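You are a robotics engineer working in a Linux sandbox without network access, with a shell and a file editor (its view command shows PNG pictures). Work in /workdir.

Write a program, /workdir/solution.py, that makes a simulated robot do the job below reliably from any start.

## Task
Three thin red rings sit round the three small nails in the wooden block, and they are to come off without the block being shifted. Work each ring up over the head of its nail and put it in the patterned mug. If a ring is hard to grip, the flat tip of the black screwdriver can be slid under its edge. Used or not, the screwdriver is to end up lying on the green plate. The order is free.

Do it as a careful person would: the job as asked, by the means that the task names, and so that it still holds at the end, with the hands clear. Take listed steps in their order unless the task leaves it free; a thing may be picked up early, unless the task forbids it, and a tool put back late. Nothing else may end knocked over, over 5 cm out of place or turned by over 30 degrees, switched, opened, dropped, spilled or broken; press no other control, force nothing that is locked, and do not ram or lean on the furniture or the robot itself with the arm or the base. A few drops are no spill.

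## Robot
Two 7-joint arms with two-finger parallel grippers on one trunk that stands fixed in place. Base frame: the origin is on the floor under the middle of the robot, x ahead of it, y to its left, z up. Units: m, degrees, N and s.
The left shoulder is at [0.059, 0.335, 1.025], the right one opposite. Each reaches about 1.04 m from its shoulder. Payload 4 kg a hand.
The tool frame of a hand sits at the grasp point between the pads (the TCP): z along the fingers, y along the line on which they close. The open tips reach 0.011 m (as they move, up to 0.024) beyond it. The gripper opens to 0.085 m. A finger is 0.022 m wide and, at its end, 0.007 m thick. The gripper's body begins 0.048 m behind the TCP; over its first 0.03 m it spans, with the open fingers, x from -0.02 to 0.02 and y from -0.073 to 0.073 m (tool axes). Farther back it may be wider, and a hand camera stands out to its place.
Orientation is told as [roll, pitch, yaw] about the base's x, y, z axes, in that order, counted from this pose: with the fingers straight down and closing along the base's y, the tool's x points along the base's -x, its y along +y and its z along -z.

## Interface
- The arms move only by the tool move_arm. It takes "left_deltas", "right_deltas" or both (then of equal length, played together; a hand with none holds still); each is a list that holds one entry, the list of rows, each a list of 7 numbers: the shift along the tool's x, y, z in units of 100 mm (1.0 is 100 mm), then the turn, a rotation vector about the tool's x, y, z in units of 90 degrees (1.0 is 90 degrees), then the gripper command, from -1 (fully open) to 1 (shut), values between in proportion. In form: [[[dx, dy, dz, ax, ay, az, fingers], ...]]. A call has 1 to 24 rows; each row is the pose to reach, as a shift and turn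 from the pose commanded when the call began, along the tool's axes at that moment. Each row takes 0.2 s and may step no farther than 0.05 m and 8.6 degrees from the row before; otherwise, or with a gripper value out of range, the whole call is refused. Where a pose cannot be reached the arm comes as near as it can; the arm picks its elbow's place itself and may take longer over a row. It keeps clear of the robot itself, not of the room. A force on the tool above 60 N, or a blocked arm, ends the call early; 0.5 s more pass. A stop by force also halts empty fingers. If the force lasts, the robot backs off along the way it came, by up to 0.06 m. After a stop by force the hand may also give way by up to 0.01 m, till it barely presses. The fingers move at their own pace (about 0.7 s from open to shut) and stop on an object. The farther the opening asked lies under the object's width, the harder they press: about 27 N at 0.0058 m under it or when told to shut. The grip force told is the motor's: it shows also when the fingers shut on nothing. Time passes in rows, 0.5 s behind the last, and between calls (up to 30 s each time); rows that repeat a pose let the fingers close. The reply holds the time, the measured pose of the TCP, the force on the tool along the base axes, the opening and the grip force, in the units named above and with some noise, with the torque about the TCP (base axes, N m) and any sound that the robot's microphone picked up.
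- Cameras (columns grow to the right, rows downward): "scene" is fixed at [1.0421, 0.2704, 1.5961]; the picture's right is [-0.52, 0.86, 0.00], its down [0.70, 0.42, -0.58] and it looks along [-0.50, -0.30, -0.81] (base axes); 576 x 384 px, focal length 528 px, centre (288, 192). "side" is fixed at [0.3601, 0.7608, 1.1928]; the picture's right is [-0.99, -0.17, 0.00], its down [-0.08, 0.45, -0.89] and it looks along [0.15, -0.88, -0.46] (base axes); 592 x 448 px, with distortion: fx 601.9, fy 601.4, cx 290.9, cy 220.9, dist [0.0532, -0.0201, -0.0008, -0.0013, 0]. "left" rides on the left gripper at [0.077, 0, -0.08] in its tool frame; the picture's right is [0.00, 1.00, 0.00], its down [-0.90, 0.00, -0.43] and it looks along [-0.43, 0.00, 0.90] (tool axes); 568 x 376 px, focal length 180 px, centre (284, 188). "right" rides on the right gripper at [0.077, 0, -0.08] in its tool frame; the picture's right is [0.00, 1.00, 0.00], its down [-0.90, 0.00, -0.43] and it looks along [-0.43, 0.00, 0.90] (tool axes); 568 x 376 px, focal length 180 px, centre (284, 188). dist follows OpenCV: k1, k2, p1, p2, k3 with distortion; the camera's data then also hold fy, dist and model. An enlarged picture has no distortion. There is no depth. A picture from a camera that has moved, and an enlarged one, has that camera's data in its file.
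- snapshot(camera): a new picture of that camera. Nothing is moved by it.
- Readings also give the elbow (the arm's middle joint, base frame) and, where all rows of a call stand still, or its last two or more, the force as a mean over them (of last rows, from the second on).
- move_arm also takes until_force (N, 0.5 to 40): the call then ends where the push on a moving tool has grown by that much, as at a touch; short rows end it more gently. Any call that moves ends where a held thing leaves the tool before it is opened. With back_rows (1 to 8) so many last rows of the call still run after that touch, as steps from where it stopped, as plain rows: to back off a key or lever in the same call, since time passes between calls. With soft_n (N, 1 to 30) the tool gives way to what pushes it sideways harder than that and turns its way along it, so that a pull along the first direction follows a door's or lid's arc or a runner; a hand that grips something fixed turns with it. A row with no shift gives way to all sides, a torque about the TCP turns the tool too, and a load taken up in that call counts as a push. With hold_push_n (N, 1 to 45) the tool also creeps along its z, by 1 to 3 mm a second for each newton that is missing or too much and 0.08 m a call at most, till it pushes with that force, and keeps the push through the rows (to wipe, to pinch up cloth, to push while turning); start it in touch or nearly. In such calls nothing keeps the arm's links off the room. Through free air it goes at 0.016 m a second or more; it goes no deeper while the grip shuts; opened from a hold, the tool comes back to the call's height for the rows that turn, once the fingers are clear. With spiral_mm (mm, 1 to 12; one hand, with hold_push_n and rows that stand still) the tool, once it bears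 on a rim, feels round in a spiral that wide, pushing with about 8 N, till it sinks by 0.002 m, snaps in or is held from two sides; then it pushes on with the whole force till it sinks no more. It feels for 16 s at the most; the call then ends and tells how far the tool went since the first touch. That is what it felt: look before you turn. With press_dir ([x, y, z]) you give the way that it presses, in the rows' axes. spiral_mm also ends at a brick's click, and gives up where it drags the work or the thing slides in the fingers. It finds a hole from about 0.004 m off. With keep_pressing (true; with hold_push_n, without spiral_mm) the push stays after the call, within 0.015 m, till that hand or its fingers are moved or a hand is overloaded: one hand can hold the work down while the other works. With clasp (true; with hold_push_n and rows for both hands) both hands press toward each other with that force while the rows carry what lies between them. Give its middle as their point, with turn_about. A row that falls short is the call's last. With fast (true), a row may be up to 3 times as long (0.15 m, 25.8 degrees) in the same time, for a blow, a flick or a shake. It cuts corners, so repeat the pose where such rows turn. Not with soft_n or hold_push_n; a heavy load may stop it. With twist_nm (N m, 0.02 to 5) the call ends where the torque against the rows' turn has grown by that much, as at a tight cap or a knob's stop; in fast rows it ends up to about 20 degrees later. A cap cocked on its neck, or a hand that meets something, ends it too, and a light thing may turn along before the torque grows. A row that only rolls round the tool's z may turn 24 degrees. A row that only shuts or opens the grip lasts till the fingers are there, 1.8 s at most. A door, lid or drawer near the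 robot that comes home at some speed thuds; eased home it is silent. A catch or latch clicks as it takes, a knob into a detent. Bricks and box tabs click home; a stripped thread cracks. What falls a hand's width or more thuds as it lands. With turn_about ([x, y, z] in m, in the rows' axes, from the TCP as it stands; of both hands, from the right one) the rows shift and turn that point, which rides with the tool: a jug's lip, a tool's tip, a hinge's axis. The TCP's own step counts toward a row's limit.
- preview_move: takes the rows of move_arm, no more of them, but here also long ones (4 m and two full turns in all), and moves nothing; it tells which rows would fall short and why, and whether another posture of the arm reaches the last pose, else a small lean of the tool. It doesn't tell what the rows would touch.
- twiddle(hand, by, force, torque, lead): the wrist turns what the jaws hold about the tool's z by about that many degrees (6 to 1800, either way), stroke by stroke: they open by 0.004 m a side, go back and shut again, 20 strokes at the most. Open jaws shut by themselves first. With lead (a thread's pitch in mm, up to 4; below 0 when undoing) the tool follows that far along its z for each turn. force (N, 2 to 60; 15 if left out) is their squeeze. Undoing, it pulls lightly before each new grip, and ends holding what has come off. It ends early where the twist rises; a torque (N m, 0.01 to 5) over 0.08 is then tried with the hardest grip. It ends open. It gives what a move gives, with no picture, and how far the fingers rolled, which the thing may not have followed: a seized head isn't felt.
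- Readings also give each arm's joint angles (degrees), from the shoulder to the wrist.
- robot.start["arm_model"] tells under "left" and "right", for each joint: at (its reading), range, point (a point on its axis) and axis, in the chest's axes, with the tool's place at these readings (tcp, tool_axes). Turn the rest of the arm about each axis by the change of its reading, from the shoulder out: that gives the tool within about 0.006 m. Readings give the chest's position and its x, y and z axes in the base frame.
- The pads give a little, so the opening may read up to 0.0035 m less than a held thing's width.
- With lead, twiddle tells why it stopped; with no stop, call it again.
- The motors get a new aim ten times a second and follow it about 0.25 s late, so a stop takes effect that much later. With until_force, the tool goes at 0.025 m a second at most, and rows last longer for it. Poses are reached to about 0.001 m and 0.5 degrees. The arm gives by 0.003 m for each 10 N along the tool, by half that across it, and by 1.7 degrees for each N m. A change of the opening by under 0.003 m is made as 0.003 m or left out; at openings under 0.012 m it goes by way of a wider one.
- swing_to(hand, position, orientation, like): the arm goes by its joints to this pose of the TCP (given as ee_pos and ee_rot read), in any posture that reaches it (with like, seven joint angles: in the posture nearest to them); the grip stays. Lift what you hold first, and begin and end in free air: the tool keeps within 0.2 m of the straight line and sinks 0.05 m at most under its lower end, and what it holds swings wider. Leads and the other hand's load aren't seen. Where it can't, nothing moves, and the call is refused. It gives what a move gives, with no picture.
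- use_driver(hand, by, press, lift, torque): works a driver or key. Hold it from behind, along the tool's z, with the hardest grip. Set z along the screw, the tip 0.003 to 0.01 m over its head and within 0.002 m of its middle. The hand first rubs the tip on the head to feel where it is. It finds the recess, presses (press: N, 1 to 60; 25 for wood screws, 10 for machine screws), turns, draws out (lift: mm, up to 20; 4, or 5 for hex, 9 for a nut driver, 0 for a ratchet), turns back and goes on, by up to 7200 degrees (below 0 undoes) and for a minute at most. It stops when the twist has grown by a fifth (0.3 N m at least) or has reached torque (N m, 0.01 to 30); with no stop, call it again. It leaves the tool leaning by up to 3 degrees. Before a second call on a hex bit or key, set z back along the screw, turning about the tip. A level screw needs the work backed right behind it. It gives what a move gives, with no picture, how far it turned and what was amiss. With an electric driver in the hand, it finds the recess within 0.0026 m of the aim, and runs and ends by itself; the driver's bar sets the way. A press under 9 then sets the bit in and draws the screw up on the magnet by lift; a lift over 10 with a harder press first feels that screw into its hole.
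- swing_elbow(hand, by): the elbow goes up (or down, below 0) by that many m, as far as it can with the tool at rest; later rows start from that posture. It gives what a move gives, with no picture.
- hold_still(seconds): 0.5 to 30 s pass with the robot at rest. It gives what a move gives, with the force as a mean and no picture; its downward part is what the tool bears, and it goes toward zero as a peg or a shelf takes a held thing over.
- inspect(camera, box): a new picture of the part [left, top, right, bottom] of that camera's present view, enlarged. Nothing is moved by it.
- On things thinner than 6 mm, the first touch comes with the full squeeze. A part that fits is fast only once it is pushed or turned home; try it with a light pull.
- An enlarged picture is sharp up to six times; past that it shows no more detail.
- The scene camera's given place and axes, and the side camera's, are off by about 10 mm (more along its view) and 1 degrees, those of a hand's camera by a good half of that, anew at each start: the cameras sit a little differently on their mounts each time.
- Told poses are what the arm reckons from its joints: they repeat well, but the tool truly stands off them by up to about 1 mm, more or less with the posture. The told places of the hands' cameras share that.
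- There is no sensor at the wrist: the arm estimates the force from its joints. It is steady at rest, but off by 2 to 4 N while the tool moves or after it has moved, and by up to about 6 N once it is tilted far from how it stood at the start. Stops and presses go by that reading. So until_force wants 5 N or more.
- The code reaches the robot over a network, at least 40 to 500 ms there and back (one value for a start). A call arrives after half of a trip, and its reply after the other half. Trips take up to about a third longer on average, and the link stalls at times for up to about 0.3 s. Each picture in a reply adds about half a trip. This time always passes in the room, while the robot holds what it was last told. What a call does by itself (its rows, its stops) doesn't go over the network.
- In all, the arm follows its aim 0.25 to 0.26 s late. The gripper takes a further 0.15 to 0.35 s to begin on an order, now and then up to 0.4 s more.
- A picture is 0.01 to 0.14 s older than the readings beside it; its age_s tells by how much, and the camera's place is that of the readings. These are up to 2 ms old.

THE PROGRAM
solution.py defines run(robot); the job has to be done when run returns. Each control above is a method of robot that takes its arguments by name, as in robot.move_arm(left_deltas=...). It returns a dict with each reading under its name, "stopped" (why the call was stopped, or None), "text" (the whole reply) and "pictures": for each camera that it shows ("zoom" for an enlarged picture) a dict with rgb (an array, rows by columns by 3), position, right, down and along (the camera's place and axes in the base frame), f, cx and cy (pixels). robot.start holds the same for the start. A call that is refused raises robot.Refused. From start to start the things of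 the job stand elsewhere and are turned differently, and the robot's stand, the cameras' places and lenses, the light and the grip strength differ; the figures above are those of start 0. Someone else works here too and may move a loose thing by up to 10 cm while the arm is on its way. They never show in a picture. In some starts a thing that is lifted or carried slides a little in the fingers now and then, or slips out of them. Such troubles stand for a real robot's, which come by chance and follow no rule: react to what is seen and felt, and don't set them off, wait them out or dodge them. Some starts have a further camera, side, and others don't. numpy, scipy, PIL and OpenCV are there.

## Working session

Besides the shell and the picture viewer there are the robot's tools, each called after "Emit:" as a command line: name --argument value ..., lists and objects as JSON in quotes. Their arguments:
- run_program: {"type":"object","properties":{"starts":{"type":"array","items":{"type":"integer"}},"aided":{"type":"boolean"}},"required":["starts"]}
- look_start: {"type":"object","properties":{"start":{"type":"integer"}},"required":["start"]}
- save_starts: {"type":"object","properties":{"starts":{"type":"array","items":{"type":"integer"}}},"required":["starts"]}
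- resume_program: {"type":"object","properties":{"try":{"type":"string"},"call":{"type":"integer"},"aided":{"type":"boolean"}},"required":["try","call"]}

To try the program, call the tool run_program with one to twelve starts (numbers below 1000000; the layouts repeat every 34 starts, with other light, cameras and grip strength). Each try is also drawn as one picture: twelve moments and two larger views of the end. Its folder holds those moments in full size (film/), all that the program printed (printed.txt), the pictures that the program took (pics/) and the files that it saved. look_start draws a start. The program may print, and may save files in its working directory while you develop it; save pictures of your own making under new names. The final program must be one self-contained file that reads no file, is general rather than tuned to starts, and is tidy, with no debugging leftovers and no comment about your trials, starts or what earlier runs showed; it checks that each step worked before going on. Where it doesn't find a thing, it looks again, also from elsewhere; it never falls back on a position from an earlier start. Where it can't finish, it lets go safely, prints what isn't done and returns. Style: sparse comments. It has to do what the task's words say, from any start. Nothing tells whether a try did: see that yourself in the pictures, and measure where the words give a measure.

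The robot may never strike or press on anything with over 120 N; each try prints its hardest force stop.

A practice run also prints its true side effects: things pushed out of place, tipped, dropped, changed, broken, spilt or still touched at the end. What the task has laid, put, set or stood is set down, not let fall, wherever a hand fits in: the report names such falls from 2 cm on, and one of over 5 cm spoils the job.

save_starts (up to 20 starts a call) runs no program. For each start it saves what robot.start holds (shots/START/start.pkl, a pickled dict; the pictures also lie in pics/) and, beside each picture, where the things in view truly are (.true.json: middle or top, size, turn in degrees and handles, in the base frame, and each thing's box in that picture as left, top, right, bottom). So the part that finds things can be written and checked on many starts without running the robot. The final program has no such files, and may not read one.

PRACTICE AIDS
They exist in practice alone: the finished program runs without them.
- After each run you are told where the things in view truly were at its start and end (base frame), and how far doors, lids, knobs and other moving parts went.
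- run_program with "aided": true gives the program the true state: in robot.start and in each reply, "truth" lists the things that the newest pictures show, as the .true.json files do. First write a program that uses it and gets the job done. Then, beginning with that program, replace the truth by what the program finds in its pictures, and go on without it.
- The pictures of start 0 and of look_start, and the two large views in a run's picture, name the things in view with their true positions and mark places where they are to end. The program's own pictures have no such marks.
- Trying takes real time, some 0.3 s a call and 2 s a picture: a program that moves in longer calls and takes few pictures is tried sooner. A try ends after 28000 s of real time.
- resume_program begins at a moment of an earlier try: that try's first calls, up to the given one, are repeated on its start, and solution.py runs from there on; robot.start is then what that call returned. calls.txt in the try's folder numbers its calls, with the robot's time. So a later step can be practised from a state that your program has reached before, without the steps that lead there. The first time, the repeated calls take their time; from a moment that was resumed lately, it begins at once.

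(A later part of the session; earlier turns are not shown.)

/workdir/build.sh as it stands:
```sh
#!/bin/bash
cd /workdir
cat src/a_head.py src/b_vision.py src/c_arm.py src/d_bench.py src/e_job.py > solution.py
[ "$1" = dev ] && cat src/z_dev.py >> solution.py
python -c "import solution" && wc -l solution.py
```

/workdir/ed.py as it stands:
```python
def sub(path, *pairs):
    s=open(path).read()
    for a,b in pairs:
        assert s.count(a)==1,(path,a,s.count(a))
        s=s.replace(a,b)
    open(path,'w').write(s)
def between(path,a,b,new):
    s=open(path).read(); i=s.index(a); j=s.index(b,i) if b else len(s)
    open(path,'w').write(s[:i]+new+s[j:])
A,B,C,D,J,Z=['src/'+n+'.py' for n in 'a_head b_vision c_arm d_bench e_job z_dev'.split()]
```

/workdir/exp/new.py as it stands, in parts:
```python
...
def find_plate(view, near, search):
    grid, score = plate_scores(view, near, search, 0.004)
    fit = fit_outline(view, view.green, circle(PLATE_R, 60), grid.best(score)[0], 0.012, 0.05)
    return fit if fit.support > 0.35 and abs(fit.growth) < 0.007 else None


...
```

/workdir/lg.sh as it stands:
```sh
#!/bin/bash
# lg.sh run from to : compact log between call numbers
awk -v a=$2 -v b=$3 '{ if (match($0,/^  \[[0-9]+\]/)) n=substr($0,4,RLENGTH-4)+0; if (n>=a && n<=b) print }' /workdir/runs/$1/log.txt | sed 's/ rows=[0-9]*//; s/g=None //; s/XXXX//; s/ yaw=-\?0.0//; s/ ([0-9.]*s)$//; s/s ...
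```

```bash
cd /workdir && cat src/e_job.py; cat src/z_dev.py
```

```text
class Job:
    def __init__(self, robot):
        self.robot = robot
        self.arms = [Arm(robot, name) for name in ("left", "right")]
        self.bench = Bench()
        self.missed = {}
        self.row_whole = True
        self.delivered = 0

    def take_stock(self):
        """Rough places of all the things, from the views that the robot has at hand."""
        bench = self.bench
        for shift in ((0, 0, 0), (0, 0, 0), (0.08, -0.12, 0), (-0.16, 0, 0), (0, 0.24, 0)):
            for arm in self.arms:
                if any(shift) and arm.can_follow([shifted(arm.pose, shift)]):
                    arm.move([shifted(arm.pose, shift)])
            views = [arm.look() for arm in self.arms] + [self.scene_view()]
            rows = [row for row in map(find_ring_row, views) if row is not None]
            if rows:
                break
        else:
            raise Setback("the rings on the block were not found")
        bench.set_block(min(rows, key=lambda row: sum(norm(row[1] - other[1]) for other in rows)))
        for kind in (PLATE, MUG, DRIVER):
            near = at_height(bench.spot(BLOCK), bench.table + kind.height)
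            bench.places[kind] = Fit(likely_places(kind, views, near)[0])

    def scene_view(self):
        return View(self.robot.snapshot(camera="scene")["pictures"]["scene"])

    def use_arm_for(self, *points):
        """Take the arm that is nearest to these points, with the other one out of its way."""
        usable = [arm for arm in self.arms if arm.fix is not None or self.row_whole]
        self.arm = min(usable, key=lambda arm: max(apart(points, arm.shoulder)) + min(0.1 * arm.balks, 0.25))
        self.park(self.arms[self.arm is self.arms[0]])
        if self.arm.fix is None:
            self.calibrate()

    def park(self, arm):
        self.rise(arm)
        if apart(arm.pose.p, arm.shoulder + [0.36, 0, 0]) > 0.04 or arm.pose.p[2] < self.bench.table + 0.37:
            with suppress(Setback):
                arm.move(self.bench.rest_plan(arm))

    def rise(self, arm):
        if arm.pose.p[2] < self.bench.cruise - 0.005:
            ways = [backed_to(arm.pose, self.bench.cruise)], [raised_to(arm.pose, self.bench.cruise)]
            arm.move(min(ways, key=arm.effort), 0.02)

    def go(self, poses):
        self.arm.move(self.bench.transit(self.arm, poses), 0.025 if self.arm.load else 0.04)
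        self.arm.raise_elbow()
        self.arm.check_load()

    def calibrate(self):
        """Find how the hand camera really sits, from four views of the three rings."""
        arm, bench = self.arm, self.bench
        views = [self.see_ring_row()]
        rings = bench.nails() + UP * RING_H / 2
        azimuth = heading(rings[1] - arm.shoulder)
        way = -np.sign(arm.roll) * arm.roll_sign
        first = arm.twist(arm.pose) + azimuth + way * max(abs(arm.roll) - 135, 0)
        for k in range(3):
            if not bench.places[MUG].support:
                self.scan(MUG)
            # The lean swings against the yaw, so that each view tilts the hand in another way.
            stance = (first + 70 * k * way, *(18 * turn(azimuth - 60 * (k - 1) * way)[:2, 0]))
            self.go(bench.vantage(arm, rings[1], rings[1, 2] + 0.11, stance))
            views.append(arm.look(rings[1], NAIL_PITCH + 0.05))
        fix = None
        for search in (0.03, 0.005):
            sightings = []
            for view, (index, ring) in product([View(v.picture, fix) for v in views], enumerate(rings)):
                fit = find_ring(view, ring, search)
                if fit and fit.support > 0.6:
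                    sightings.append((view, view.project(fit.p), index))
            if len(sightings) < 9:
                raise Setback("too few rings were seen to calibrate the hand camera")
            fix, rings, miss = solve_mount(sightings, rings)
        if miss > 0.002:
            raise Setback("the views of the rings disagree")
        arm.fix = fix
        bench.set_block(rings)
        bench.rings = [Fit(p, None) for p in rings]

    def see_ring_row(self):
        for _ in self.outlooks(self.bench.spot(BLOCK)):
            view = self.arm.look(self.bench.spot(BLOCK), 0.22)
            row = find_ring_row(view)
            if row is not None:
                self.bench.set_block(row)
                return view
        raise Setback("the three rings were not seen from above")

    def outlooks(self, *points):
        """Move the hand camera high over the points, then over places around the block."""
        bench, arm = self.bench, self.arm
        self.rise(arm)
        around = bench.spot(BLOCK) + 0.17 * spokes(4) @ bench.frame(BLOCK).R.T
        for target in [*points, *sorted(around, key=lambda p: apart(p, points[-1]))]:
            try:
                poses = bench.vantage(arm, target, bench.table + 0.27)
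            except NoWay:
                continue
            self.go(poses)
            yield

    def sight(self, kind):
        """Look where a thing was and, unless it is plainly there, as far as someone may have moved it."""
        near, fits = self.bench.spot(kind), []
        for search in (0.02, 0.13):
            if not fits or fits[0].support < 0.7:
                fits += filter(None, [kind.find(self.arm.look(near, kind.radius + search + 0.01), near, search)])
        if fits:
            self.bench.places[kind] = fits[-1] if fits[-1].support > fits[0].support + 0.05 else fits[0]
        return bool(fits)

    def scan(self, kind):
        """Look for a thing where it was, then all over the table, without moving."""
        bench = self.bench
        if self.sight(kind):
            return True
        near = at_height(bench.spot(BLOCK), bench.table + kind.height)
        for p in likely_places(kind, [self.arm.look(), self.scene_view()], near):
            fit = kind.find(self.arm.look(p, kind.radius + 0.05), p, 0.04)
            if fit:
                bench.places[kind] = fit
                return True
        return False

    def locate(self, kind):
        if not any(self.scan(kind) for _ in self.outlooks(self.bench.spot(kind))):
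            raise Setback(f"the {kind.name} was not found")

    def missed_before(self, kind):
        """Note that a thing is missed; tell whether it was found after all when last missed at this place."""
        before, self.missed[kind] = self.missed.get(kind, np.zeros(3)), self.bench.spot(kind)
        return apart(before, self.missed[kind]) < 0.008

    def track(self, kind):
        """Find a thing again; tell whether the hand could stay where it is."""
        if self.sight(kind) or self.missed_before(kind):
            return True
        self.locate(kind)
        return False

    def confirm(self, kind, seen):
        if not seen and not self.missed_before(kind):
            raise Setback(f"the {kind.name} is no longer where it was")

    def check_block(self):
        known = self.bench.places[BLOCK]
        if self.sight(BLOCK) and apart(known.p, self.bench.spot(BLOCK)) < 0.0025:
            self.bench.places[BLOCK] = known

    def close_in(self, plan, look, slack=0.012):
        """Hover as `plan` says until what `look` sees from there no longer changes the plan."""
        arm, seen = self.arm, False
        for attempt in range(5):
            *way, hover, last = plan()
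            if seen and norm(hover.p - arm.pose.p) < slack and angle_between(hover.R, arm.pose.R) < 12:
                return hover, last
            self.go(way + [hover])
            seen = attempt > 2 or look()
        raise Setback("the hand did not settle over its goal")

    def put_driver_on_plate(self):
        bench = self.bench
        if not self.arm.load:
            self.use_arm_for(bench.spot(DRIVER), bench.spot(PLATE))
            if self.driver_is_on_plate():
                return
            self.pick_driver()
        self.lay_driver()
        if not self.driver_is_on_plate():
            raise Setback("the screwdriver does not lie well on the plate")

    def driver_is_on_plate(self):
        self.locate(DRIVER)
        self.track(PLATE)
        return self.bench.driver_on_plate()

    def pick_driver(self):
        arm, bench = self.arm, self.bench
        if not self.sight(MUG) and not bench.places[MUG].support:
            with suppress(Setback):
                self.locate(MUG)
        arm.set_fingers(DRIVER_OPEN)

        def look():
            self.check_block()
            return self.track(DRIVER)

        hover, grasp = self.close_in(lambda: bench.driver_plan(arm), look)
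        arm.move([hover])
        if arm.move([backed(grasp, 0.008)], 0.005, guard=8):
            raise Setback("the fingers met something on the way to the handle")
        if arm.feel(backed(grasp, -0.001), 0.002, 6):
            arm.move([backed(arm.pose, 0.0025)])
        arm.set_fingers(0.0)
        if not 0.026 < arm.width < 0.039:
            raise Setback("the handle is not between the fingers")
        grip, R = bench.frame(DRIVER)
        self.confirm(DRIVER, driver_slide(arm.look(), grip, heading(R[:, 0])) < 0.018)
        x = arm.pose.R.T @ R[:, 0] * [1, 0, 1]
        x, y = x / norm(x), np.array([0, -np.sign(x[0]), 0])
        arm.load = DRIVER.name
        arm.held = Pose((grip - arm.pose.p) @ arm.pose.R * [1, 0, 1], np.column_stack([x, y, np.cross(x, y)]))
        arm.move([backed(arm.pose, 0.04)], 0.008)
        arm.check_load()

    def lay_driver(self):
        arm, bench = self.arm, self.bench
        _, ready = self.close_in(lambda: bench.plate_plan(arm), lambda: self.track(PLATE), 0.018)
        if not arm.feel(ready, 0.004, 6):
            arm.feel(shifted(ready, -0.015 * UP), 0.0015, 5)
        arm.check_load()
        self.let_go(DRIVER_OPEN)
        self.rise(arm)

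    def let_go(self, opening):
        arm = self.arm
        if arm.load == DRIVER.name:
            self.bench.places[DRIVER] = Fit(placed(arm.held.p, arm.pose), heading(arm.pose.R @ arm.held.R[:, 0]))
        arm.set_fingers(opening)
        arm.load = None

    def put_rings_in_mug(self):
        bench = self.bench
        while True:
            if not self.arm.load:
                self.use_arm_for(*[ring.p for ring in bench.rings] or [bench.spot(BLOCK)], bench.spot(MUG))
                if not bench.rings and not self.search_rings():
                    return
                self.pick_ring()
            self.drop_ring()

    def see_ring(self, near):
        arm, bench = self.arm, self.bench
        ring = find_ring(arm.look(near, 0.04), near, 0.015)
        nail = min(bench.nails(), key=lambda p: norm(p - near))
        lies_flat = ring and ring.growth < 0.0006
        if lies_flat or norm(nail - near) > 0.035:
            return ring
        self.go(bench.vantage(arm, nail, bench.cruise, lead=arm.mount.p[0]))
        return find_cocked_ring(arm.look(nail + UP * NAIL_H / 2, 0.04), nail, 0.015)

    def search_rings(self):
        """Look for rings outside the mug: all round while one is missing, else just over the block."""
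        arm, bench = self.arm, self.bench
        for _ in islice(self.outlooks(bench.spot(BLOCK), bench.spot(MUG)), 1 if self.delivered >= 3 else None):
            self.check_block()
            self.sight(MUG)
            view, mouth = arm.look(), bench.spot(MUG)
            for pixel, width in view.red_blobs():
                p = bench.ring_place(view, pixel)
                in_mug = apart(view.onto(pixel, mouth[2]), mouth) < MUG_R
                sized = 0.4 < width * view.grain(p) / (2 * RING_R) < 1.8
                if sized and not in_mug and apart(p, bench.spot(BLOCK)) < 0.45:
                    ring = self.see_ring(p)
                    if ring and all(apart(ring.p, other.p) > 0.006 for other in bench.rings):
                        bench.rings.append(ring)
            if bench.rings:
                return True
        return False

    def pick_ring(self):
        arm, bench = self.arm, self.bench
        ring, *bench.rings = sorted(bench.rings, key=lambda fit: apart(fit.p, bench.spot(MUG)))
        arm.set_fingers(RING_OPEN)
        bench.mug_handle = None
        if ring.p[2] < bench.spot(MUG)[2] - 0.02 and apart(ring.p, bench.spot(MUG)) < 0.1:
            self.locate(MUG)
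            bench.mug_handle = find_mug_handle(arm.look(bench.spot(MUG), 0.08), bench.spot(MUG))

        def look():
            nonlocal ring
            ring = self.see_ring(ring.p) if ring.yaw is None else ring
            if not ring:
                raise Setback("the ring is not where it was")
            return True

        _, ready = self.close_in(lambda: bench.ring_plan(arm, ring), look)
        arm.move([raised_to(ready, bench.cruise - 0.012)], 0.02)
        if arm.move([ready], 0.005, guard=8):
            raise Setback("the fingers met something on the way to the ring")
        if not arm.feel(shifted(ready, -0.02 * UP), 0.001, 5, due=0.015):
            raise Setback("the fingers found no surface under the ring")
        arm.move([shifted(arm.pose, 0.001 * UP)])
        arm.set_fingers(RING_GRIP)
        if not RING_GRIP + 0.002 < arm.width < 2 * RING_R + 0.003:
            raise Setback("the ring is not between the fingers")
        arm.load, self.row_whole = "ring", False
        self.work_over_head(ring)

    def off_nail(self, ring):
        """How far the gripped ring has to go sideways to pass the head of its nail."""
        if ring.yaw is not None:
            return 0.006 * turn(ring.yaw)[:, 0]
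        if min(apart(self.bench.nails(), ring.p)) > RING_R:
            return np.zeros(3)
        view = self.arm.look(ring.p + UP * NAIL_H / 2, 0.03)
        gripped = find_ring(view, ring.p + UP * RING_RIDE, 0.005) or ring
        head = find_nail_head(view, ring.p + UP * (NAIL_H - RING_H / 2), 0.008)
        return np.zeros(3) if head is None else at_height(head - gripped.p, 0.0)

    def work_over_head(self, ring):
        """Lift the ring, centred on its nail; if it catches, lay it back."""
        arm, start, centring = self.arm, self.arm.pose, self.off_nail(ring)
        arm.move([shifted(start, 0.003 * UP), shifted(start, centring + 0.007 * UP)], 0.002)
        if arm.move([shifted(start, centring + 0.034 * UP)], 0.003, guard=6):
            arm.feel(shifted(start, centring), 0.003, 8)
            self.let_go(RING_OPEN)
            raise Setback("the ring caught on the nail's head")
        arm.check_load()

    def confirm_mug(self):
        mouth = self.bench.spot(MUG)
        self.confirm(MUG, find_mug(self.arm.look(mouth, MUG_R + 0.02), mouth, 0.003, least=0.2))

    def drop_ring(self):
        arm, bench = self.arm, self.bench
        self.rise(arm)
        _, ready = self.close_in(lambda: bench.mug_plan(arm), lambda: self.track(MUG))
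        arm.move([ready], 0.012)
        self.confirm_mug()
        arm.feel(shifted(ready, -0.043 * UP), 0.003, 5)
        if arm.pose.p[2] > ready.p[2] - 0.03:
            raise Setback("the fingers did not get into the mug")
        self.confirm_mug()
        arm.check_load()
        arm.set_fingers(RING_RELEASE)
        arm.set_fingers(RING_GRIP)
        if arm.grips():
            raise Setback("the ring stayed between the fingers")
        arm.load = None
        self.delivered += 1
        arm.move([ready], 0.008)
        self.rise(arm)

    def recover(self):
        """After a setback: unless the hand still has its load, free it and get it clear."""
        arm = self.arm
        arm.raise_elbow()
        if not (arm.load and arm.grips()):
            self.bench.rings = []
            self.let_go(arm.width + 0.008 if arm.opening <= RING_GRIP else arm.opening)
            self.rise(arm)

    def set_down(self):
        """Lower whatever is still in the hand until it rests, and leave it."""
        arm = self.arm
        if arm.load:
            with suppress(Setback):
                arm.feel(raised_to(arm.pose, self.bench.table), 0.004, 5)
            self.let_go(arm.width + 0.008)
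            self.rise(arm)

    def persist(self, step, tries):
        troubles = (Setback, self.robot.Refused)
        for _ in range(tries):
            try:
                step()
                return True
            except troubles as setback:
                print(f"Setback: {setback}.")
                if isinstance(setback, NoWay):
                    self.arm.balks += 1
                elif self.arm.grips() or not self.arm.load:
                    self.bench.mishaps.append(self.arm.aim)
                with suppress(*troubles):
                    self.recover()
        with suppress(*troubles):
            self.set_down()
        return False


def run(robot):
    job = Job(robot)
    if not job.persist(job.take_stock, 2):
        print("Not done: the rings are still on their nails, and the screwdriver is not on the plate.")
        return
    job.persist(job.put_driver_on_plate, 10)
    cleared = job.persist(job.put_rings_in_mug, 20)
    laid = job.persist(job.put_driver_on_plate, 5)
    job.persist(lambda: job.park(job.arm), 2)
    if not cleared:
        print(f"Not done: only {job.delivered} of the three rings were put in the mug.")
    elif job.delivered < 3:
        print("Not sure: a ring slipped and was not found again. It may have fallen into the mug.")
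    if not laid:
        print("Not done: the screwdriver is not known to lie on the plate.")


# ---- development hook (not part of the final program) ----
import pickle as _pickle, time as _time, sys as _sys
_LOG = []
_TRUTH_FOR = ()
import builtins as _b
_F = None
def print(*a, **k):
    global _F
    if _F is None: _F = open("log.txt", "w")
    _b.print(*a, **k, file=_F, flush=True)
    if a and isinstance(a[0], str) and a[0][:1].isupper(): _b.print(f"[{_P.n}]", a[0][:150])
class _Proxy:
    def __init__(s, robot):
        s._r = robot; s.n = 0; s.truth = None; s.last = {t['name']: t for t in robot.start.get('truth') or []}
    def __getattr__(s, k):
        v = getattr(s._r, k)
        if k in ("start", "Refused"): return v
        def call(**kw):
            r = v(**kw); s.n += 1
            if r.get("truth"):
                s.truth = r["truth"]
                for t in s.truth:
                    if t["name"] in ("mug", "plate", "flat screwdriver", "blocking with nails", "kettle"):
                        o = s.last.get(t["name"], t)
                        if apart(o["centre"], t["centre"]) > 0.004 and (t["name"] != "flat screwdriver" or abs(t["centre"][2] - o["centre"][2]) < 0.002 and t["centre"][2] < 0.69):
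                            print(f"MOVED t={r.get('time')} {t['name']} {o['centre']} {o['yaw']} -> {t['centre']} {t['yaw']}")
                        s.last[t["name"]] = t
            if k == "move_arm":
                n = "left" if "left_deltas" in kw else "right"
                print(f"  [{s.n}] t={r['time']} {n[0]} rows={len(kw[n+'_deltas'][0])} g={kw.get('until_force')} p={r[n+'_ee_pos']} r={r[n+'_ee_rot']} F={r[n+'_wrist_force']} w={r[n+'_grip_width']} f={r[n+'_finger_force']} j7={r[n+'_joint angles'][6]} E={r[n+'_elbow']} J={r[n+'_joint angles'][:6]}"
                      + (f" STOP {r['stopped'].replace('the force on the tool changed by as much as was asked', 'touch').split(';')[0]}" if r["stopped"] else "") + (" TEXT " + " ".join(l for l in r["text"].splitlines() if "sound" in l.lower() or "heard" in l.lower()) if "sound" in r["text"].lower() or "heard" in r["text"].lower() else ""))
            elif k == "swing_elbow":
                n = kw["hand"]; print(f"  [{s.n}] t={r['time']} swing_elbow {kw['by']:.3f} p={r[n+'_ee_pos']} r={r[n+'_ee_rot']} j7={r[n+'_joint angles'][6]} E={r[n+'_elbow']} J={r[n+'_joint angles'][:6]} {r['stopped']} {r['text'].splitlines()[0][:150]}")
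            elif k == "preview_move":
                if "every row is in" not in r["text"]: print(f"  [{s.n}] preview {r['text'][:500]!r}")
            return r
        return call
def _wrap(name):
    f = globals()[name]
    def g(view, near, search, **kw):
        t = _time.process_time(); out = f(view, near, search, **kw)
        tr = ""
        key = {"find_ring": "hose washer", "find_cocked_ring": "hose washer", "find_mug": "mug", "find_plate": "plate", "find_driver": "flat screwdriver", "find_block": "blocking with nails"}.get(name)
        true = None
        if _P.truth and key and out is not None:
            c = [np.array(t_["centre"]) + {"mug": -0.016, "flat screwdriver": -0.06}.get(key, 0) * turn(t_.get("yaw") or 0)[:, 0] for t_ in _P.truth if t_["name"] == key]
            if c:
                true = min(c, key=lambda p: apart(p, out.p)); tr = f" ERR {np.round((out.p - true)[:2] * 1000, 1)}"
        o = None if out is None else np.round(out, 4) if name == "find_nail_head" else f"{np.round(out.p, 4)} yaw={out.yaw or 0:.1f} gr={out.growth*1000:.1f} sup={out.support:.2f}"
        if _sys._getframe(1).f_code.co_name != "calibrate" or out is None: print(f"  [{_P.n}] {name} s={search} -> {o}{tr} ({_time.process_time()-t:.1f}s)")
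        _LOG.append(dict(n=_P.n, name=name, picture=view.picture, eye=view.eye, axes=view.axes, hidden=view.hidden, near=near, search=search, truth=_P.truth, out=None if out is None else tuple(out)))
        if _P.truth and name in _TRUTH_FOR:
            for t_ in _P.truth:
                if t_["name"] == key:
                    p = np.array(t_["centre"]) + {"mug": -0.016, "flat screwdriver": -0.06}.get(key, 0) * turn(t_.get("yaw") or 0)[:, 0]
                    if np.abs(p - near)[:2].max() < search: return Fit(at_height(p, near[2]), t_.get("yaw") or 0, 0, 1)
            return None
        return out
    globals()[name] = g
    return g
for _n in ("find_ring", "find_cocked_ring", "find_nail_head", "find_mug", "find_plate", "find_driver", "find_block"): _wrap(_n)
BLOCK, PLATE, MUG, DRIVER = (k._replace(find=globals()[k.find.__name__]) for k in (BLOCK, PLATE, MUG, DRIVER))
_ds = driver_slide
def driver_slide(view, grip, yaw):
    out = _ds(view, grip, yaw); print(f"  [{_P.n}] driver_slide {out:.4f}")
    _pickle.dump([dict(n=_P.n, name="grip", picture=view.picture, eye=view.eye, axes=view.axes, hidden=view.hidden, near=grip, yaw=yaw, search=0, truth=_P.truth, out=None)], open("grip.pkl", "wb"))
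    return out
_solve = solve_mount
def solve_mount(s, r):
    out = _solve(s, r); print("  mount", len(s), np.round(out[0][:3] * 1000, 1), np.round(np.degrees(out[0][3:]), 2), "rings", np.round(out[1], 4).tolist(), "miss", round(out[2] * 1000, 2)); return out
def _trace(cls, names):
    for n in names:
        def mk(n, f):
            def g(self, *a, **k):
                t = _time.process_time()
                if cls is Job: print(f"{n} {[getattr(x, 'name', '') for x in a]}")
                out = f(self, *a, **k)
                if cls is Bench: print(f"  {n}: {np.round(out[-1].p, 4)} stance {np.round(stance_of(out[-1].R))} ({_time.process_time()-t:.1f}s)")
                return out
            return g
        setattr(cls, n, mk(n, getattr(cls, n)))
_trace(Job, ["calibrate", "locate", "pick_driver", "lay_driver", "pick_ring", "drop_ring", "search_rings", "recover", "set_down"])
_trace(Bench, ["rest_plan", "vantage", "ring_plan", "mug_plan", "driver_plan", "plate_plan"])
_run = run
def run(robot):
    global _P
    for _c in ("left", "right"):
        if _c not in robot.start["pictures"]: robot.start["pictures"][_c] = robot.snapshot(camera=_c)["pictures"][_c]
    _P = _Proxy(robot); _P.truth = robot.start.get("truth")
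    try:
        _run(_P)
    finally:
        _pickle.dump(_LOG, open("finds.pkl", "wb"))
```

```bash
cd /workdir && python - <<'E'
from ed import *
sub(B,("return fit if fit.support > 0.35 and abs(fit.growth) < 0.007 else None","return fit if fit.support > 0.2 and abs(fit.growth) < 0.007 else None"))
E
./build.sh dev
```

```text
1348 solution.py
```

Emit:
run_program --starts '[1058,1126,1024,1160]' --aided true

```text
start 1058: the program ran to its end; ended at 609 s after 1164 calls; force stops 0; side effects: none; picture: runs/036_start1058/film.png
truly, at the start (base frame, m): hose washer middle [0.36, -0.27, 0.749], turned 180.0 degrees; mug middle [0.715, -0.492, 0.698], turned -20.0 degrees; hose washer middle [0.36, -0.35, 0.749], turned 180.0 degrees; hose washer middle [0.36, -0.43, 0.749], turned -135.0 degrees; flat screwdriver middle [0.241, -0.368, 0.673], turned -102.0 degrees; plate middle [0.367, -0.672, 0.669], turned -84.0 degrees; kettle plug middle [0.56, -0.801, 1.16], turned 180.0 degrees; first nail middle [0.36, -0.27, 0.761], slid to 0.0 (shut 0.0, open 0.022); kettle cord middle [0.638, -0.689, 0.787]; third nail middle [0.36, -0.43, 0.761], slid to 0.0 (shut 0.0, open 0.022); second nail middle [0.36, -0.35, 0.761], slid to 0.0 (shut 0.0, open 0.022); blocking with nails middle [0.36, -0.35, 0.702], turned 180.0 degrees; plywood board middle [0.58, -0.45, 0.649], turned 180.0 degrees; microwave time dial middle [0.473, 0.126, 0.597], turned to -0.0 degrees (shut 0.0, open 330.0); kettle lid middle [0.784, -0.296, 0.873], turned to -0.0 degrees (shut 0.0, open 82.0)
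truly, at the end (base frame, m): hose washer middle [0.36, -0.27, 0.749], turned 180.0 degrees; mug middle [0.715, -0.492, 0.698], turned -20.0 degrees; hose washer middle [0.36, -0.35, 0.749], turned 180.0 degrees; hose washer middle [0.36, -0.43, 0.749], turned -135.0 degrees; flat screwdriver middle [0.376, -0.674, 0.687], turned -14.0 degrees; plate middle [0.367, -0.672, 0.669], turned -85.0 degrees; second nail middle [0.36, -0.35, 0.761], slid to 0.0 (shut 0.0, open 0.022); first nail middle [0.36, -0.27, 0.761], slid to 0.0 (shut 0.0, open 0.022); third nail middle [0.36, -0.43, 0.761], slid to -0.0 (shut 0.0, open 0.022); blocking with nails middle [0.36, -0.35, 0.702], turned 180.0 degrees; soda cup middle [0.58, 0.525, 0.815], turned 180.0 degrees; takeout box middle [0.62, 0.31, 0.76], turned -90.0 degrees; kettle lid middle [0.784, -0.296, 0.873], turned to -0.0 degrees (shut 0.0, open 82.0)
truly, parts that move: first nail slides from 0 (shut) to 22 (open) mm: 0 at the start, 0 to 0 on the way, 0 at the end; third nail slides from 0 (shut) to 22 (open) mm: 0 at the start, 0 to 0 on the way, -0 at the end; second nail slides from 0 (shut) to 22 (open) mm: 0 at the start, 0 to 0 on the way, 0 at the end; microwave time dial turns from 0 (shut) to 330 (open) degrees: -0 at the start, -0 to -0 on the way, -0 at the end; kettle lid turns from 0 (shut) to 82 (open) degrees: -0 at the start, -0 to -0 on the way, -0 at the end; kettle switch turns from 0 (shut) to 14 (open) degrees: 0 at the start, 0 to 0 on the way, 0 at the end
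[34] MOVED t=40.0 flat screwdriver [0.241, -0.368, 0.673] -102.0 -> [0.251, -0.455, 0.673] -101.0
[37] Setback: the handle is not between the fingers.
[61] Setback: the screwdriver is no longer where it was.
[100] Setback: the right arm has no clear way.
[112] Setback: the right arm has no clear way.
[124] Setback: the right arm has no clear way.
[136] Setback: the right arm has no clear way.
[148] Setback: the right arm has no clear way.
[160] Setback: the right arm has no clear way.
[172] Setback: the right arm has no clear way.
[184] Setback: the right arm has no clear way.
[225] Setback: the right arm has no clear way.
[262] Setback: the right arm has no clear way.
[300] Setback: the right arm has no clear way.
[337] Setback: the right arm has no clear way.
[374] Setback: the right arm has no clear way.
[411] Setback: the right arm has no clear way.
[448] Setback: the right arm has no clear way.
[485] Setback: the right arm has no clear way.
[522] Setback: the right arm has no clear way.
[559] Setback: the right arm has no clear way.
[596] Setback: the right arm has no clear way.
[633] Setback: the right arm has no clear way.
[670] Setback: the right arm has no clear way.
[707] Setback: the right arm has no clear way.
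[744] Setback: the right arm has no clear way.
[781] Setback: the right arm has no clear way.
[818] Setback: the right arm has no clear way.
[855] Setback: the right arm has no clear way.
[892] Setback: the right arm has no clear way.
[929] Setback: the right arm has no clear way.
[985] Setback: the screwdriver was not found.
[1040] Setback: the screwdriver was not found.
[1115] Setback: the screwdriver is no longer where it was.
[1164] Not done: only 0 of the three rings were put in the mug.

start 1126: the program ran to its end; ended at 260 s after 177 calls; force stops 0; side effects: none; picture: runs/036_start1126/film.png
truly, at the start (base frame, m): hose washer middle [0.36, -0.27, 0.749], turned 180.0 degrees; mug middle [0.715, -0.492, 0.698], turned -20.0 degrees; hose washer middle [0.36, -0.35, 0.749], turned -180.0 degrees; hose washer middle [0.36, -0.43, 0.749], turned -135.0 degrees; flat screwdriver middle [0.241, -0.368, 0.673], turned -102.0 degrees; plate middle [0.367, -0.672, 0.669], turned -84.0 degrees; second nail middle [0.36, -0.35, 0.761], slid to 0.0 (shut 0.0, open 0.022); third nail middle [0.36, -0.43, 0.761], slid to 0.0 (shut 0.0, open 0.022); first nail middle [0.36, -0.27, 0.761], slid to 0.0 (shut 0.0, open 0.022); blocking with nails middle [0.36, -0.35, 0.702], turned -180.0 degrees; kettle lid middle [0.784, -0.296, 0.873], turned to -0.0 degrees (shut 0.0, open 82.0)
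truly, at the end (base frame, m): hose washer middle [0.7, -0.486, 0.673], turned 148.0 degrees; mug middle [0.715, -0.492, 0.698], turned -19.0 degrees; hose washer middle [0.7, -0.486, 0.669], turned 168.0 degrees; hose washer middle [0.699, -0.485, 0.666], turned -10.0 degrees; flat screwdriver middle [0.352, -0.665, 0.687], turned 150.0 degrees; plate middle [0.367, -0.673, 0.669], turned -85.0 degrees; second nail middle [0.36, -0.35, 0.761], slid to 0.0 (shut 0.0, open 0.022); first nail middle [0.36, -0.27, 0.761], slid to 0.0 (shut 0.0, open 0.022); third nail middle [0.36, -0.43, 0.761], slid to 0.0 (shut 0.0, open 0.022); blocking with nails middle [0.36, -0.35, 0.702], turned 180.0 degrees; soda cup middle [0.58, 0.525, 0.815], turned 180.0 degrees; takeout box middle [0.62, 0.31, 0.76], turned -90.0 degrees; kettle lid middle [0.784, -0.296, 0.873], turned to -0.0 degrees (shut 0.0, open 82.0)
truly, parts that move: second nail slides from 0 (shut) to 22 (open) mm: 0 at the start, 0 to 0 on the way, 0 at the end; third nail slides from 0 (shut) to 22 (open) mm: 0 at the start, 0 to 0 on the way, 0 at the end; first nail slides from 0 (shut) to 22 (open) mm: 0 at the start, 0 to 0 on the way, 0 at the end; kettle lid turns from 0 (shut) to 82 (open) degrees: -0 at the start, -0 to -0 on the way, -0 at the end; kettle switch turns from 0 (shut) to 14 (open) degrees: 0 at the start, 0 to 0 on the way, 0 at the end

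start 1024: the program ran to its end; ended at 242 s after 158 calls; force stops 0; side effects: none; picture: runs/036_start1024/film.png
truly, at the start (base frame, m): hose washer middle [0.36, -0.27, 0.749], turned 180.0 degrees; mug middle [0.715, -0.492, 0.698], turned -20.0 degrees; hose washer middle [0.36, -0.35, 0.749], turned 180.0 degrees; hose washer middle [0.36, -0.43, 0.749], turned -135.0 degrees; flat screwdriver middle [0.241, -0.368, 0.673], turned -102.0 degrees; plate middle [0.367, -0.672, 0.669], turned -84.0 degrees; kettle plug middle [0.56, -0.801, 1.16], turned 180.0 degrees; kettle cord middle [0.638, -0.689, 0.787]; third nail middle [0.36, -0.43, 0.761], slid to 0.0 (shut 0.0, open 0.022); first nail middle [0.36, -0.27, 0.761], slid to 0.0 (shut 0.0, open 0.022); second nail middle [0.36, -0.35, 0.761], slid to 0.0 (shut 0.0, open 0.022); plywood board middle [0.58, -0.45, 0.649], turned 180.0 degrees; blocking with nails middle [0.36, -0.35, 0.702], turned 180.0 degrees; microwave time dial middle [0.473, 0.126, 0.597], turned to -0.0 degrees (shut 0.0, open 330.0); kettle lid middle [0.784, -0.296, 0.873], turned to -0.0 degrees (shut 0.0, open 82.0)
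truly, at the end (base frame, m): hose washer middle [0.698, -0.485, 0.673], turned 156.0 degrees; mug middle [0.715, -0.492, 0.698], turned -20.0 degrees; hose washer middle [0.7, -0.485, 0.669], turned 169.0 degrees; hose washer middle [0.701, -0.486, 0.666], turned -12.0 degrees; flat screwdriver middle [0.353, -0.664, 0.687], turned 150.0 degrees; plate middle [0.365, -0.672, 0.669], turned -85.0 degrees; second nail middle [0.36, -0.35, 0.761], slid to 0.0 (shut 0.0, open 0.022); first nail middle [0.36, -0.27, 0.761], slid to 0.0 (shut 0.0, open 0.022); third nail middle [0.36, -0.43, 0.761], slid to 0.0 (shut 0.0, open 0.022); blocking with nails middle [0.36, -0.35, 0.702], turned 180.0 degrees; soda cup middle [0.58, 0.525, 0.815], turned 180.0 degrees; takeout box middle [0.62, 0.31, 0.76], turned -90.0 degrees; kettle lid middle [0.784, -0.296, 0.873], turned to -0.0 degrees (shut 0.0, open 82.0)
truly, parts that move: third nail slides from 0 (shut) to 22 (open) mm: 0 at the start, 0 to 0 on the way, 0 at the end; first nail slides from 0 (shut) to 22 (open) mm: 0 at the start, 0 to 0 on the way, 0 at the end; second nail slides from 0 (shut) to 22 (open) mm: 0 at the start, 0 to 0 on the way, 0 at the end; microwave time dial turns from 0 (shut) to 330 (open) degrees: -0 at the start, -0 to -0 on the way, -0 at the end; kettle lid turns from 0 (shut) to 82 (open) degrees: -0 at the start, -0 to -0 on the way, -0 at the end; kettle switch turns from 0 (shut) to 14 (open) degrees: 0 at the start, 0 to 0 on the way, 0 at the end

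start 1160: the program ran to its end; ended at 357 s after 267 calls; force stops 1, the hardest at 60 N; side effects: none; picture: runs/036_start1160/film.png
truly, at the start (base frame, m): hose washer middle [0.36, -0.27, 0.749], turned 180.0 degrees; mug middle [0.715, -0.492, 0.698], turned -20.0 degrees; hose washer middle [0.36, -0.35, 0.749], turned -180.0 degrees; hose washer middle [0.36, -0.43, 0.749], turned -135.0 degrees; flat screwdriver middle [0.241, -0.368, 0.673], turned -102.0 degrees; plate middle [0.367, -0.672, 0.669], turned -84.0 degrees; kettle cord middle [0.639, -0.689, 0.787]; third nail middle [0.36, -0.43, 0.761], slid to 0.0 (shut 0.0, open 0.022); kettle plug middle [0.56, -0.801, 1.16], turned 180.0 degrees; second nail middle [0.36, -0.35, 0.761], slid to 0.0 (shut 0.0, open 0.022); plywood board middle [0.58, -0.45, 0.649], turned 180.0 degrees; first nail middle [0.36, -0.27, 0.761], slid to 0.0 (shut 0.0, open 0.022); blocking with nails middle [0.36, -0.35, 0.702], turned -180.0 degrees; kettle lid middle [0.784, -0.296, 0.873], turned to -0.0 degrees (shut 0.0, open 82.0); kettle middle [0.757, -0.305, 0.772], turned -160.0 degrees
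truly, at the end (base frame, m): hose washer middle [0.713, -0.494, 0.668], turned 109.0 degrees; mug middle [0.715, -0.492, 0.698], turned -20.0 degrees; hose washer middle [0.687, -0.479, 0.668], turned 77.0 degrees; hose washer middle [0.701, -0.487, 0.666], turned -10.0 degrees; flat screwdriver middle [0.358, -0.664, 0.687], turned 150.0 degrees; plate middle [0.366, -0.673, 0.669], turned -85.0 degrees; second nail middle [0.36, -0.35, 0.761], slid to 0.0 (shut 0.0, open 0.022); first nail middle [0.36, -0.27, 0.761], slid to -0.0 (shut 0.0, open 0.022); third nail middle [0.36, -0.43, 0.761], slid to 0.0 (shut 0.0, open 0.022); blocking with nails middle [0.36, -0.35, 0.702], turned -180.0 degrees; soda cup middle [0.58, 0.525, 0.815], turned 180.0 degrees; takeout box middle [0.62, 0.31, 0.76], turned -90.0 degrees; kettle lid middle [0.784, -0.296, 0.873], turned to -0.0 degrees (shut 0.0, open 82.0)
truly, parts that move: third nail slides from 0 (shut) to 22 (open) mm: 0 at the start, 0 to 0 on the way, 0 at the end; second nail slides from 0 (shut) to 22 (open) mm: 0 at the start, 0 to 0 on the way, 0 at the end; first nail slides from 0 (shut) to 22 (open) mm: 0 at the start, 0 to 0 on the way, -0 at the end; kettle lid turns from 0 (shut) to 82 (open) degrees: -0 at the start, -0 to -0 on the way, -0 at the end; kettle switch turns from 0 (shut) to 14 (open) degrees: 0 at the start, 0 to 0 on the way, 0 at the end
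[39] MOVED t=51.4 flat screwdriver [0.241, -0.368, 0.673] -102.0 -> [0.26, -0.444, 0.673] -102.0
[42] Setback: the handle is not between the fingers.
[54] Setback: the right arm has no clear way.
[75] Setback: the screwdriver is no longer where it was.
[111] MOVED t=157.0 flat screwdriver [0.356, -0.667, 0.689] 150.0 -> [0.359, -0.664, 0.687] 150.0
[161] Setback: the right arm stopped: stopped in row 16 (right hand): the force on the tool passed its limit at 60 N (the readings are from after the stop);
[187] Setback: the right arm stopped: stopped in row 17 (right hand): the held thing left the tool; the commanded pose is now the measured one.
```

```bash
cd /workdir && cat lg2.sh; ./lg2.sh 036_start1058 60 125 230 | head -90
```

```text
#!/bin/bash
./lg.sh $1 $2 $3 330 | grep -v "find_\|recover" | sed 's/ F=\[[^]]*\]//; s/ f=[0-9.]*//; s/ t=[0-9.]*//; s/ w=[0-9.]*//; s/ E=\[[^]]*\]//; s/hand would fall short: row [0-9, ]*//; s/(1 is at the shoulder)//; s/\(\.[0-9][0-9][0-9]\)[0-9]/\1/g; s/, /,/g' | cut -c1-${4:-130} | uniq
  [60] r p=[0.256,-0.403,0.690] r=[11.3,34.3,-96.4] j7=-5.7 J=[92.1,-64.4,155.2,139.6,157.4,-5.6]
  [61] driver_slide 0.026
Setback: the screwdriver is no longer where it was.
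  [62] swing_elbow 0.300 p=[0.256,-0.403,0.690] r=[11.3,34.3,-96.4] j7=44.2 J=[106.8,-59.8,174.6,139.1,108.8,-21.7] None time: 89.7
  [63] r p=[0.256,-0.403,0.689] r=[11.3,34.3,-96.4] j7=44.4 J=[106.6,-60.0,174.4,139.0,108.6,-21.5]
  [64] r p=[0.213,-0.492,0.825] r=[11.3,34.2,-96.4] j7=-4.7 J=[90.2,-34.4,168.5,128.1,160.8,-49.1]
locate ['screwdriver']
  [65] preview 'right (row 10: joint 3,5 at its end ; short by 0.014 m and 7.0 degrees; another posture of the arm reaches the last pose)'
  vantage: [ 0.269 -0.437  0.928] stance [-80.   0.   0.]
  [69] r p=[0.270,-0.438,0.928] r=[-0.1,0.3,-79.7] j7=-40.2 J=[75.4,4.9,110.8,132.7,173.8,-49.5]
pick_driver []
  [76] r p=[0.270,-0.438,0.928] r=[0.0,0.4,-79.7] j7=-40.1 J=[75.5,4.7,111.0,132.6,173.9,-49.6]
  driver_plan: [ 0.253 -0.405  0.690] stance [-98.  13.  28.]
  [78] r p=[0.219,-0.479,0.825] r=[10.5,29.9,-95.1] j7=-24.0 J=[77.3,-35.0,145.6,132.9,175.1,-40.1]
  driver_plan: [ 0.255 -0.402  0.690] stance [-99.  14.  28.]
  [82] r p=[0.218,-0.475,0.825] r=[10.1,29.3,-96.2] j7=-23.1 J=[78.2,-33.8,146.9,134.2,173.4,-38.8]
  [83] r g=8 p=[0.246,-0.422,0.727] r=[10.4,29.4,-96.3] j7=-7.4 J=[93.0,-52.9,155.8,142.3,157.0,-9.5]
  [84] r g=8 p=[0.253,-0.406,0.697] r=[10.4,29.3,-96.3] j7=-6.5 J=[94.0,-61.4,153.8,143.3,155.8,0.4]
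  [85] r g=6 p=[0.255,-0.401,0.689] r=[10.6,29.8,-96.2] j7=-6.1 J=[94.0,-63.7,153.3,143.1,155.7,2.0]
  [86] r p=[0.256,-0.402,0.689] r=[10.6,29.9,-96.2] j7=-6.0 J=[94.0,-63.8,153.4,142.9,155.6,1.8]
  [87] driver_slide 0.022
  [88] r p=[0.247,-0.420,0.723] r=[10.6,29.9,-96.2] j7=-0.7 J=[93.8,-53.6,157.3,141.9,150.9,-9.9]
lay_driver []
  [89] preview 'right (row 10: joint 3,5 at its end ; short by 0.015 m and 7.0 degrees; another posture of the arm reaches the last pose)'
Setback: the right arm has no clear way.
lay_driver []
  [101] preview 'right (row 10: joint 3,5 at its end ; short by 0.015 m and 7.0 degrees; another posture of the arm reaches the last pose)'
Setback: the right arm has no clear way.
lay_driver []
  [113] preview 'right (row 10: joint 3,5 at its end ; short by 0.015 m and 7.0 degrees; another posture of the arm reaches the last pose)'
Setback: the right arm has no clear way.
lay_driver []
  [125] preview 'right (row 10: joint 3,5 at its end ; short by 0.015 m and 7.0 degrees; another posture of the arm reaches the last pose)'
```

```bash
cd /workdir && ./lg2.sh 036_start1160 140 200 260 | head -90
```

```text
  [141] r p=[0.705,-0.493,0.826] r=[0.1,0.2,-49.8] j7=122.8 J=[-30.6,70.8,-58.8,45.6,54.2,83.1]
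  mug_plan: [ 0.700 -0.486  0.778] stance [-50.   0.   0.]
  [145] r p=[0.700,-0.486,0.777] r=[0.1,0.2,-49.9] j7=119.5 J=[-31.7,73.9,-58.8,50.5,56.8,78.0]
  [147] r g=5 p=[0.700,-0.487,0.735] r=[-0.1,-0.4,-50.5] j7=117.7 J=[-31.6,76.5,-56.6,52.1,58.1,73.6]
  [149] r p=[0.700,-0.487,0.735] r=[-0.1,-0.4,-50.5] j7=117.7 J=[-31.6,76.5,-56.6,52.1,58.1,73.6]
  [150] r p=[0.700,-0.487,0.735] r=[-0.1,-0.4,-50.5] j7=117.7 J=[-31.6,76.5,-56.6,52.1,58.1,73.6]
  [151] r p=[0.700,-0.485,0.778] r=[-0.3,0.0,-49.9] j7=119.2 J=[-31.4,73.9,-59.0,50.3,57.4,78.5]
  [152] r p=[0.700,-0.486,0.825] r=[-0.3,0.0,-49.9] j7=120.7 J=[-31.0,70.4,-59.5,48.2,55.2,82.6]
pick_ring []
  [153] r p=[0.700,-0.486,0.825] r=[-0.3,0.0,-49.9] j7=120.7 J=[-30.9,70.4,-59.5,48.1,55.2,82.7]
  ring_plan: [ 0.36   -0.350  0.779] stance [-39.   0.   0.]
  [155] r p=[0.359,-0.351,0.826] r=[0.3,-0.1,-39.1] j7=82.6 J=[-51.8,44.2,-70.8,129.7,58.6,50.3]
  [156] swing_elbow 0.300 p=[0.359,-0.351,0.826] r=[0.4,0.1,-39.1] j7=138.4 J=[-11.7,22.3,-8.9,130.8,6.6,27.2] None time: 215.0
  ring_plan: [ 0.360 -0.349  0.779] stance [-49.   0.   0.]
  [159] r p=[0.360,-0.349,0.813] r=[-0.1,0.2,-49.6] j7=129.1 J=[-8.3,24.3,-5.4,131.2,5.1,24.8]
  [160] r g=8 p=[0.360,-0.348,0.779] r=[0.1,-0.2,-49.4] j7=127.3 J=[-6.7,29.9,-3.8,133.3,6.9,16.7]
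  [161] r g=5 p=[0.360,-0.349,0.769] r=[0.0,0.0,-49.4] j7=127.0 J=[-6.5,31.7,-3.5,133.4,7.4,15.0] STOP  16 : the force on the tool passed its limit at 60 N (the readings are from after the stop)
Setback: the right arm stopped:  16 : the force on the tool passed its limit at 60 N (the readings are from after the stop); the commanded pose is now the measured one.
  [162] r p=[0.360,-0.349,0.769] r=[0.0,-0.1,-49.4] j7=126.9 J=[-6.5,31.7,-3.5,133.4,7.4,15.0]
  [163] r p=[0.360,-0.349,0.825] r=[0.0,-0.1,-49.4] j7=128.1 J=[-9.4,22.3,-7.1,130.7,6.1,27.2]
search_rings []
  vantage: [ 0.381  -0.389  0.929] stance [-60.   0.   0.]
  [165] r p=[0.381,-0.388,0.929] r=[0.2,0.0,-59.8] j7=129.1 J=[-16.1,11.5,-6.4,117.7,1.5,50.8]
pick_ring []
  [172] r p=[0.381,-0.389,0.929] r=[0.0,0.0,-59.7] j7=129.2 J=[-16.1,11.5,-6.3,117.6,1.6,50.9]
  ring_plan: [ 0.359 -0.349  0.779] stance [-139.    0.    0.]
  [174] r p=[0.359,-0.350,0.825] r=[0.2,0.0,-139.9] j7=52.9 J=[4.3,21.8,10.4,131.4,-8.2,27.1]
  ring_plan: [ 0.360 -0.350  0.779] stance [-139.    0.    0.]
  [177] r p=[0.360,-0.349,0.814] r=[-0.2,-0.2,-139.2] j7=54.1 J=[3.3,23.9,9.3,131.4,-8.9,25.5]
  [178] r g=8 p=[0.360,-0.349,0.779] r=[-0.1,0.4,-139.2] j7=56.5 J=[0.0,29.7,5.8,133.5,-11.1,16.9]
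  [179] r g=5 p=[0.361,-0.349,0.77] r=[0.2,0.0,-139.2] j7=56.0 J=[0.5,31.5,5.8,133.6,-11.1,15.2] STOP  12 : touch
  [180] r p=[0.361,-0.349,0.771] r=[0.2,0.0,-139.2] j7=55.9 J=[0.6,31.3,5.9,133.6,-11.1,15.3]
  [181] r p=[0.360,-0.350,0.771] r=[0.2,0.0,-139.2] j7=56.0 J=[0.4,31.3,5.8,133.7,-11.1,15.2]
  [183] r p=[0.360,-0.350,0.777] r=[0.2,0.0,-139.2] j7=55.7 J=[0.8,30.1,6.3,133.6,-10.7,16.6]
  [184] r g=6 p=[0.359,-0.349,0.804] r=[0.2,0.0,-139.2] j7=54.1 J=[2.7,25.3,8.4,132.6,-9.0,22.5]
drop_ring []
  [185] r p=[0.359,-0.349,0.826] r=[0.2,0.1,-139.2] j7=52.7 J=[3.8,21.7,9.7,131.3,-7.5,27.3]
  mug_plan: [ 0.700 -0.486  0.778] stance [60.  0.  0.]
  [187] r p=[0.605,-0.438,0.825] r=[0.3,-0.2,107.1] j7=-36.8 J=[9.6,50.3,39.4,80.8,-33.8,61.3] STOP  17 : the held thing left the tool TEXT heard: thud
Setback: the right arm stopped:  17 : the held thing left the tool; the commanded pose is now the measured one.
  [188] r p=[0.605,-0.438,0.825] r=[0.3,-0.2,107.1] j7=-36.9 J=[9.5,50.3,39.3,80.7,-33.7,61.4]
search_rings []
  vantage: [ 0.336  -0.311  0.929] stance [120.   0.   0.]
  [190] r p=[0.335,-0.311,0.929] r=[-0.1,0.2,120.0] j7=-56.6 J=[46.7,5.4,46.9,127.0,-5.0,49.3]
pick_ring []
  [196] r p=[0.335,-0.311,0.929] r=[-0.1,0.2,120.0] j7=-56.3 J=[46.5,5.5,46.9,126.8,-5.2,49.4]
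  ring_plan: [ 0.359 -0.269  0.779] stance [131.   0.   0.]
  [198] r p=[0.359,-0.269,0.825] r=[0.2,-0.3,130.4] j7=-31.4 J=[37.8,24.8,34.7,130.8,-27.3,31.6]
  ring_plan: [ 0.359 -0.270  0.779] stance [131.   0.   0.]
```

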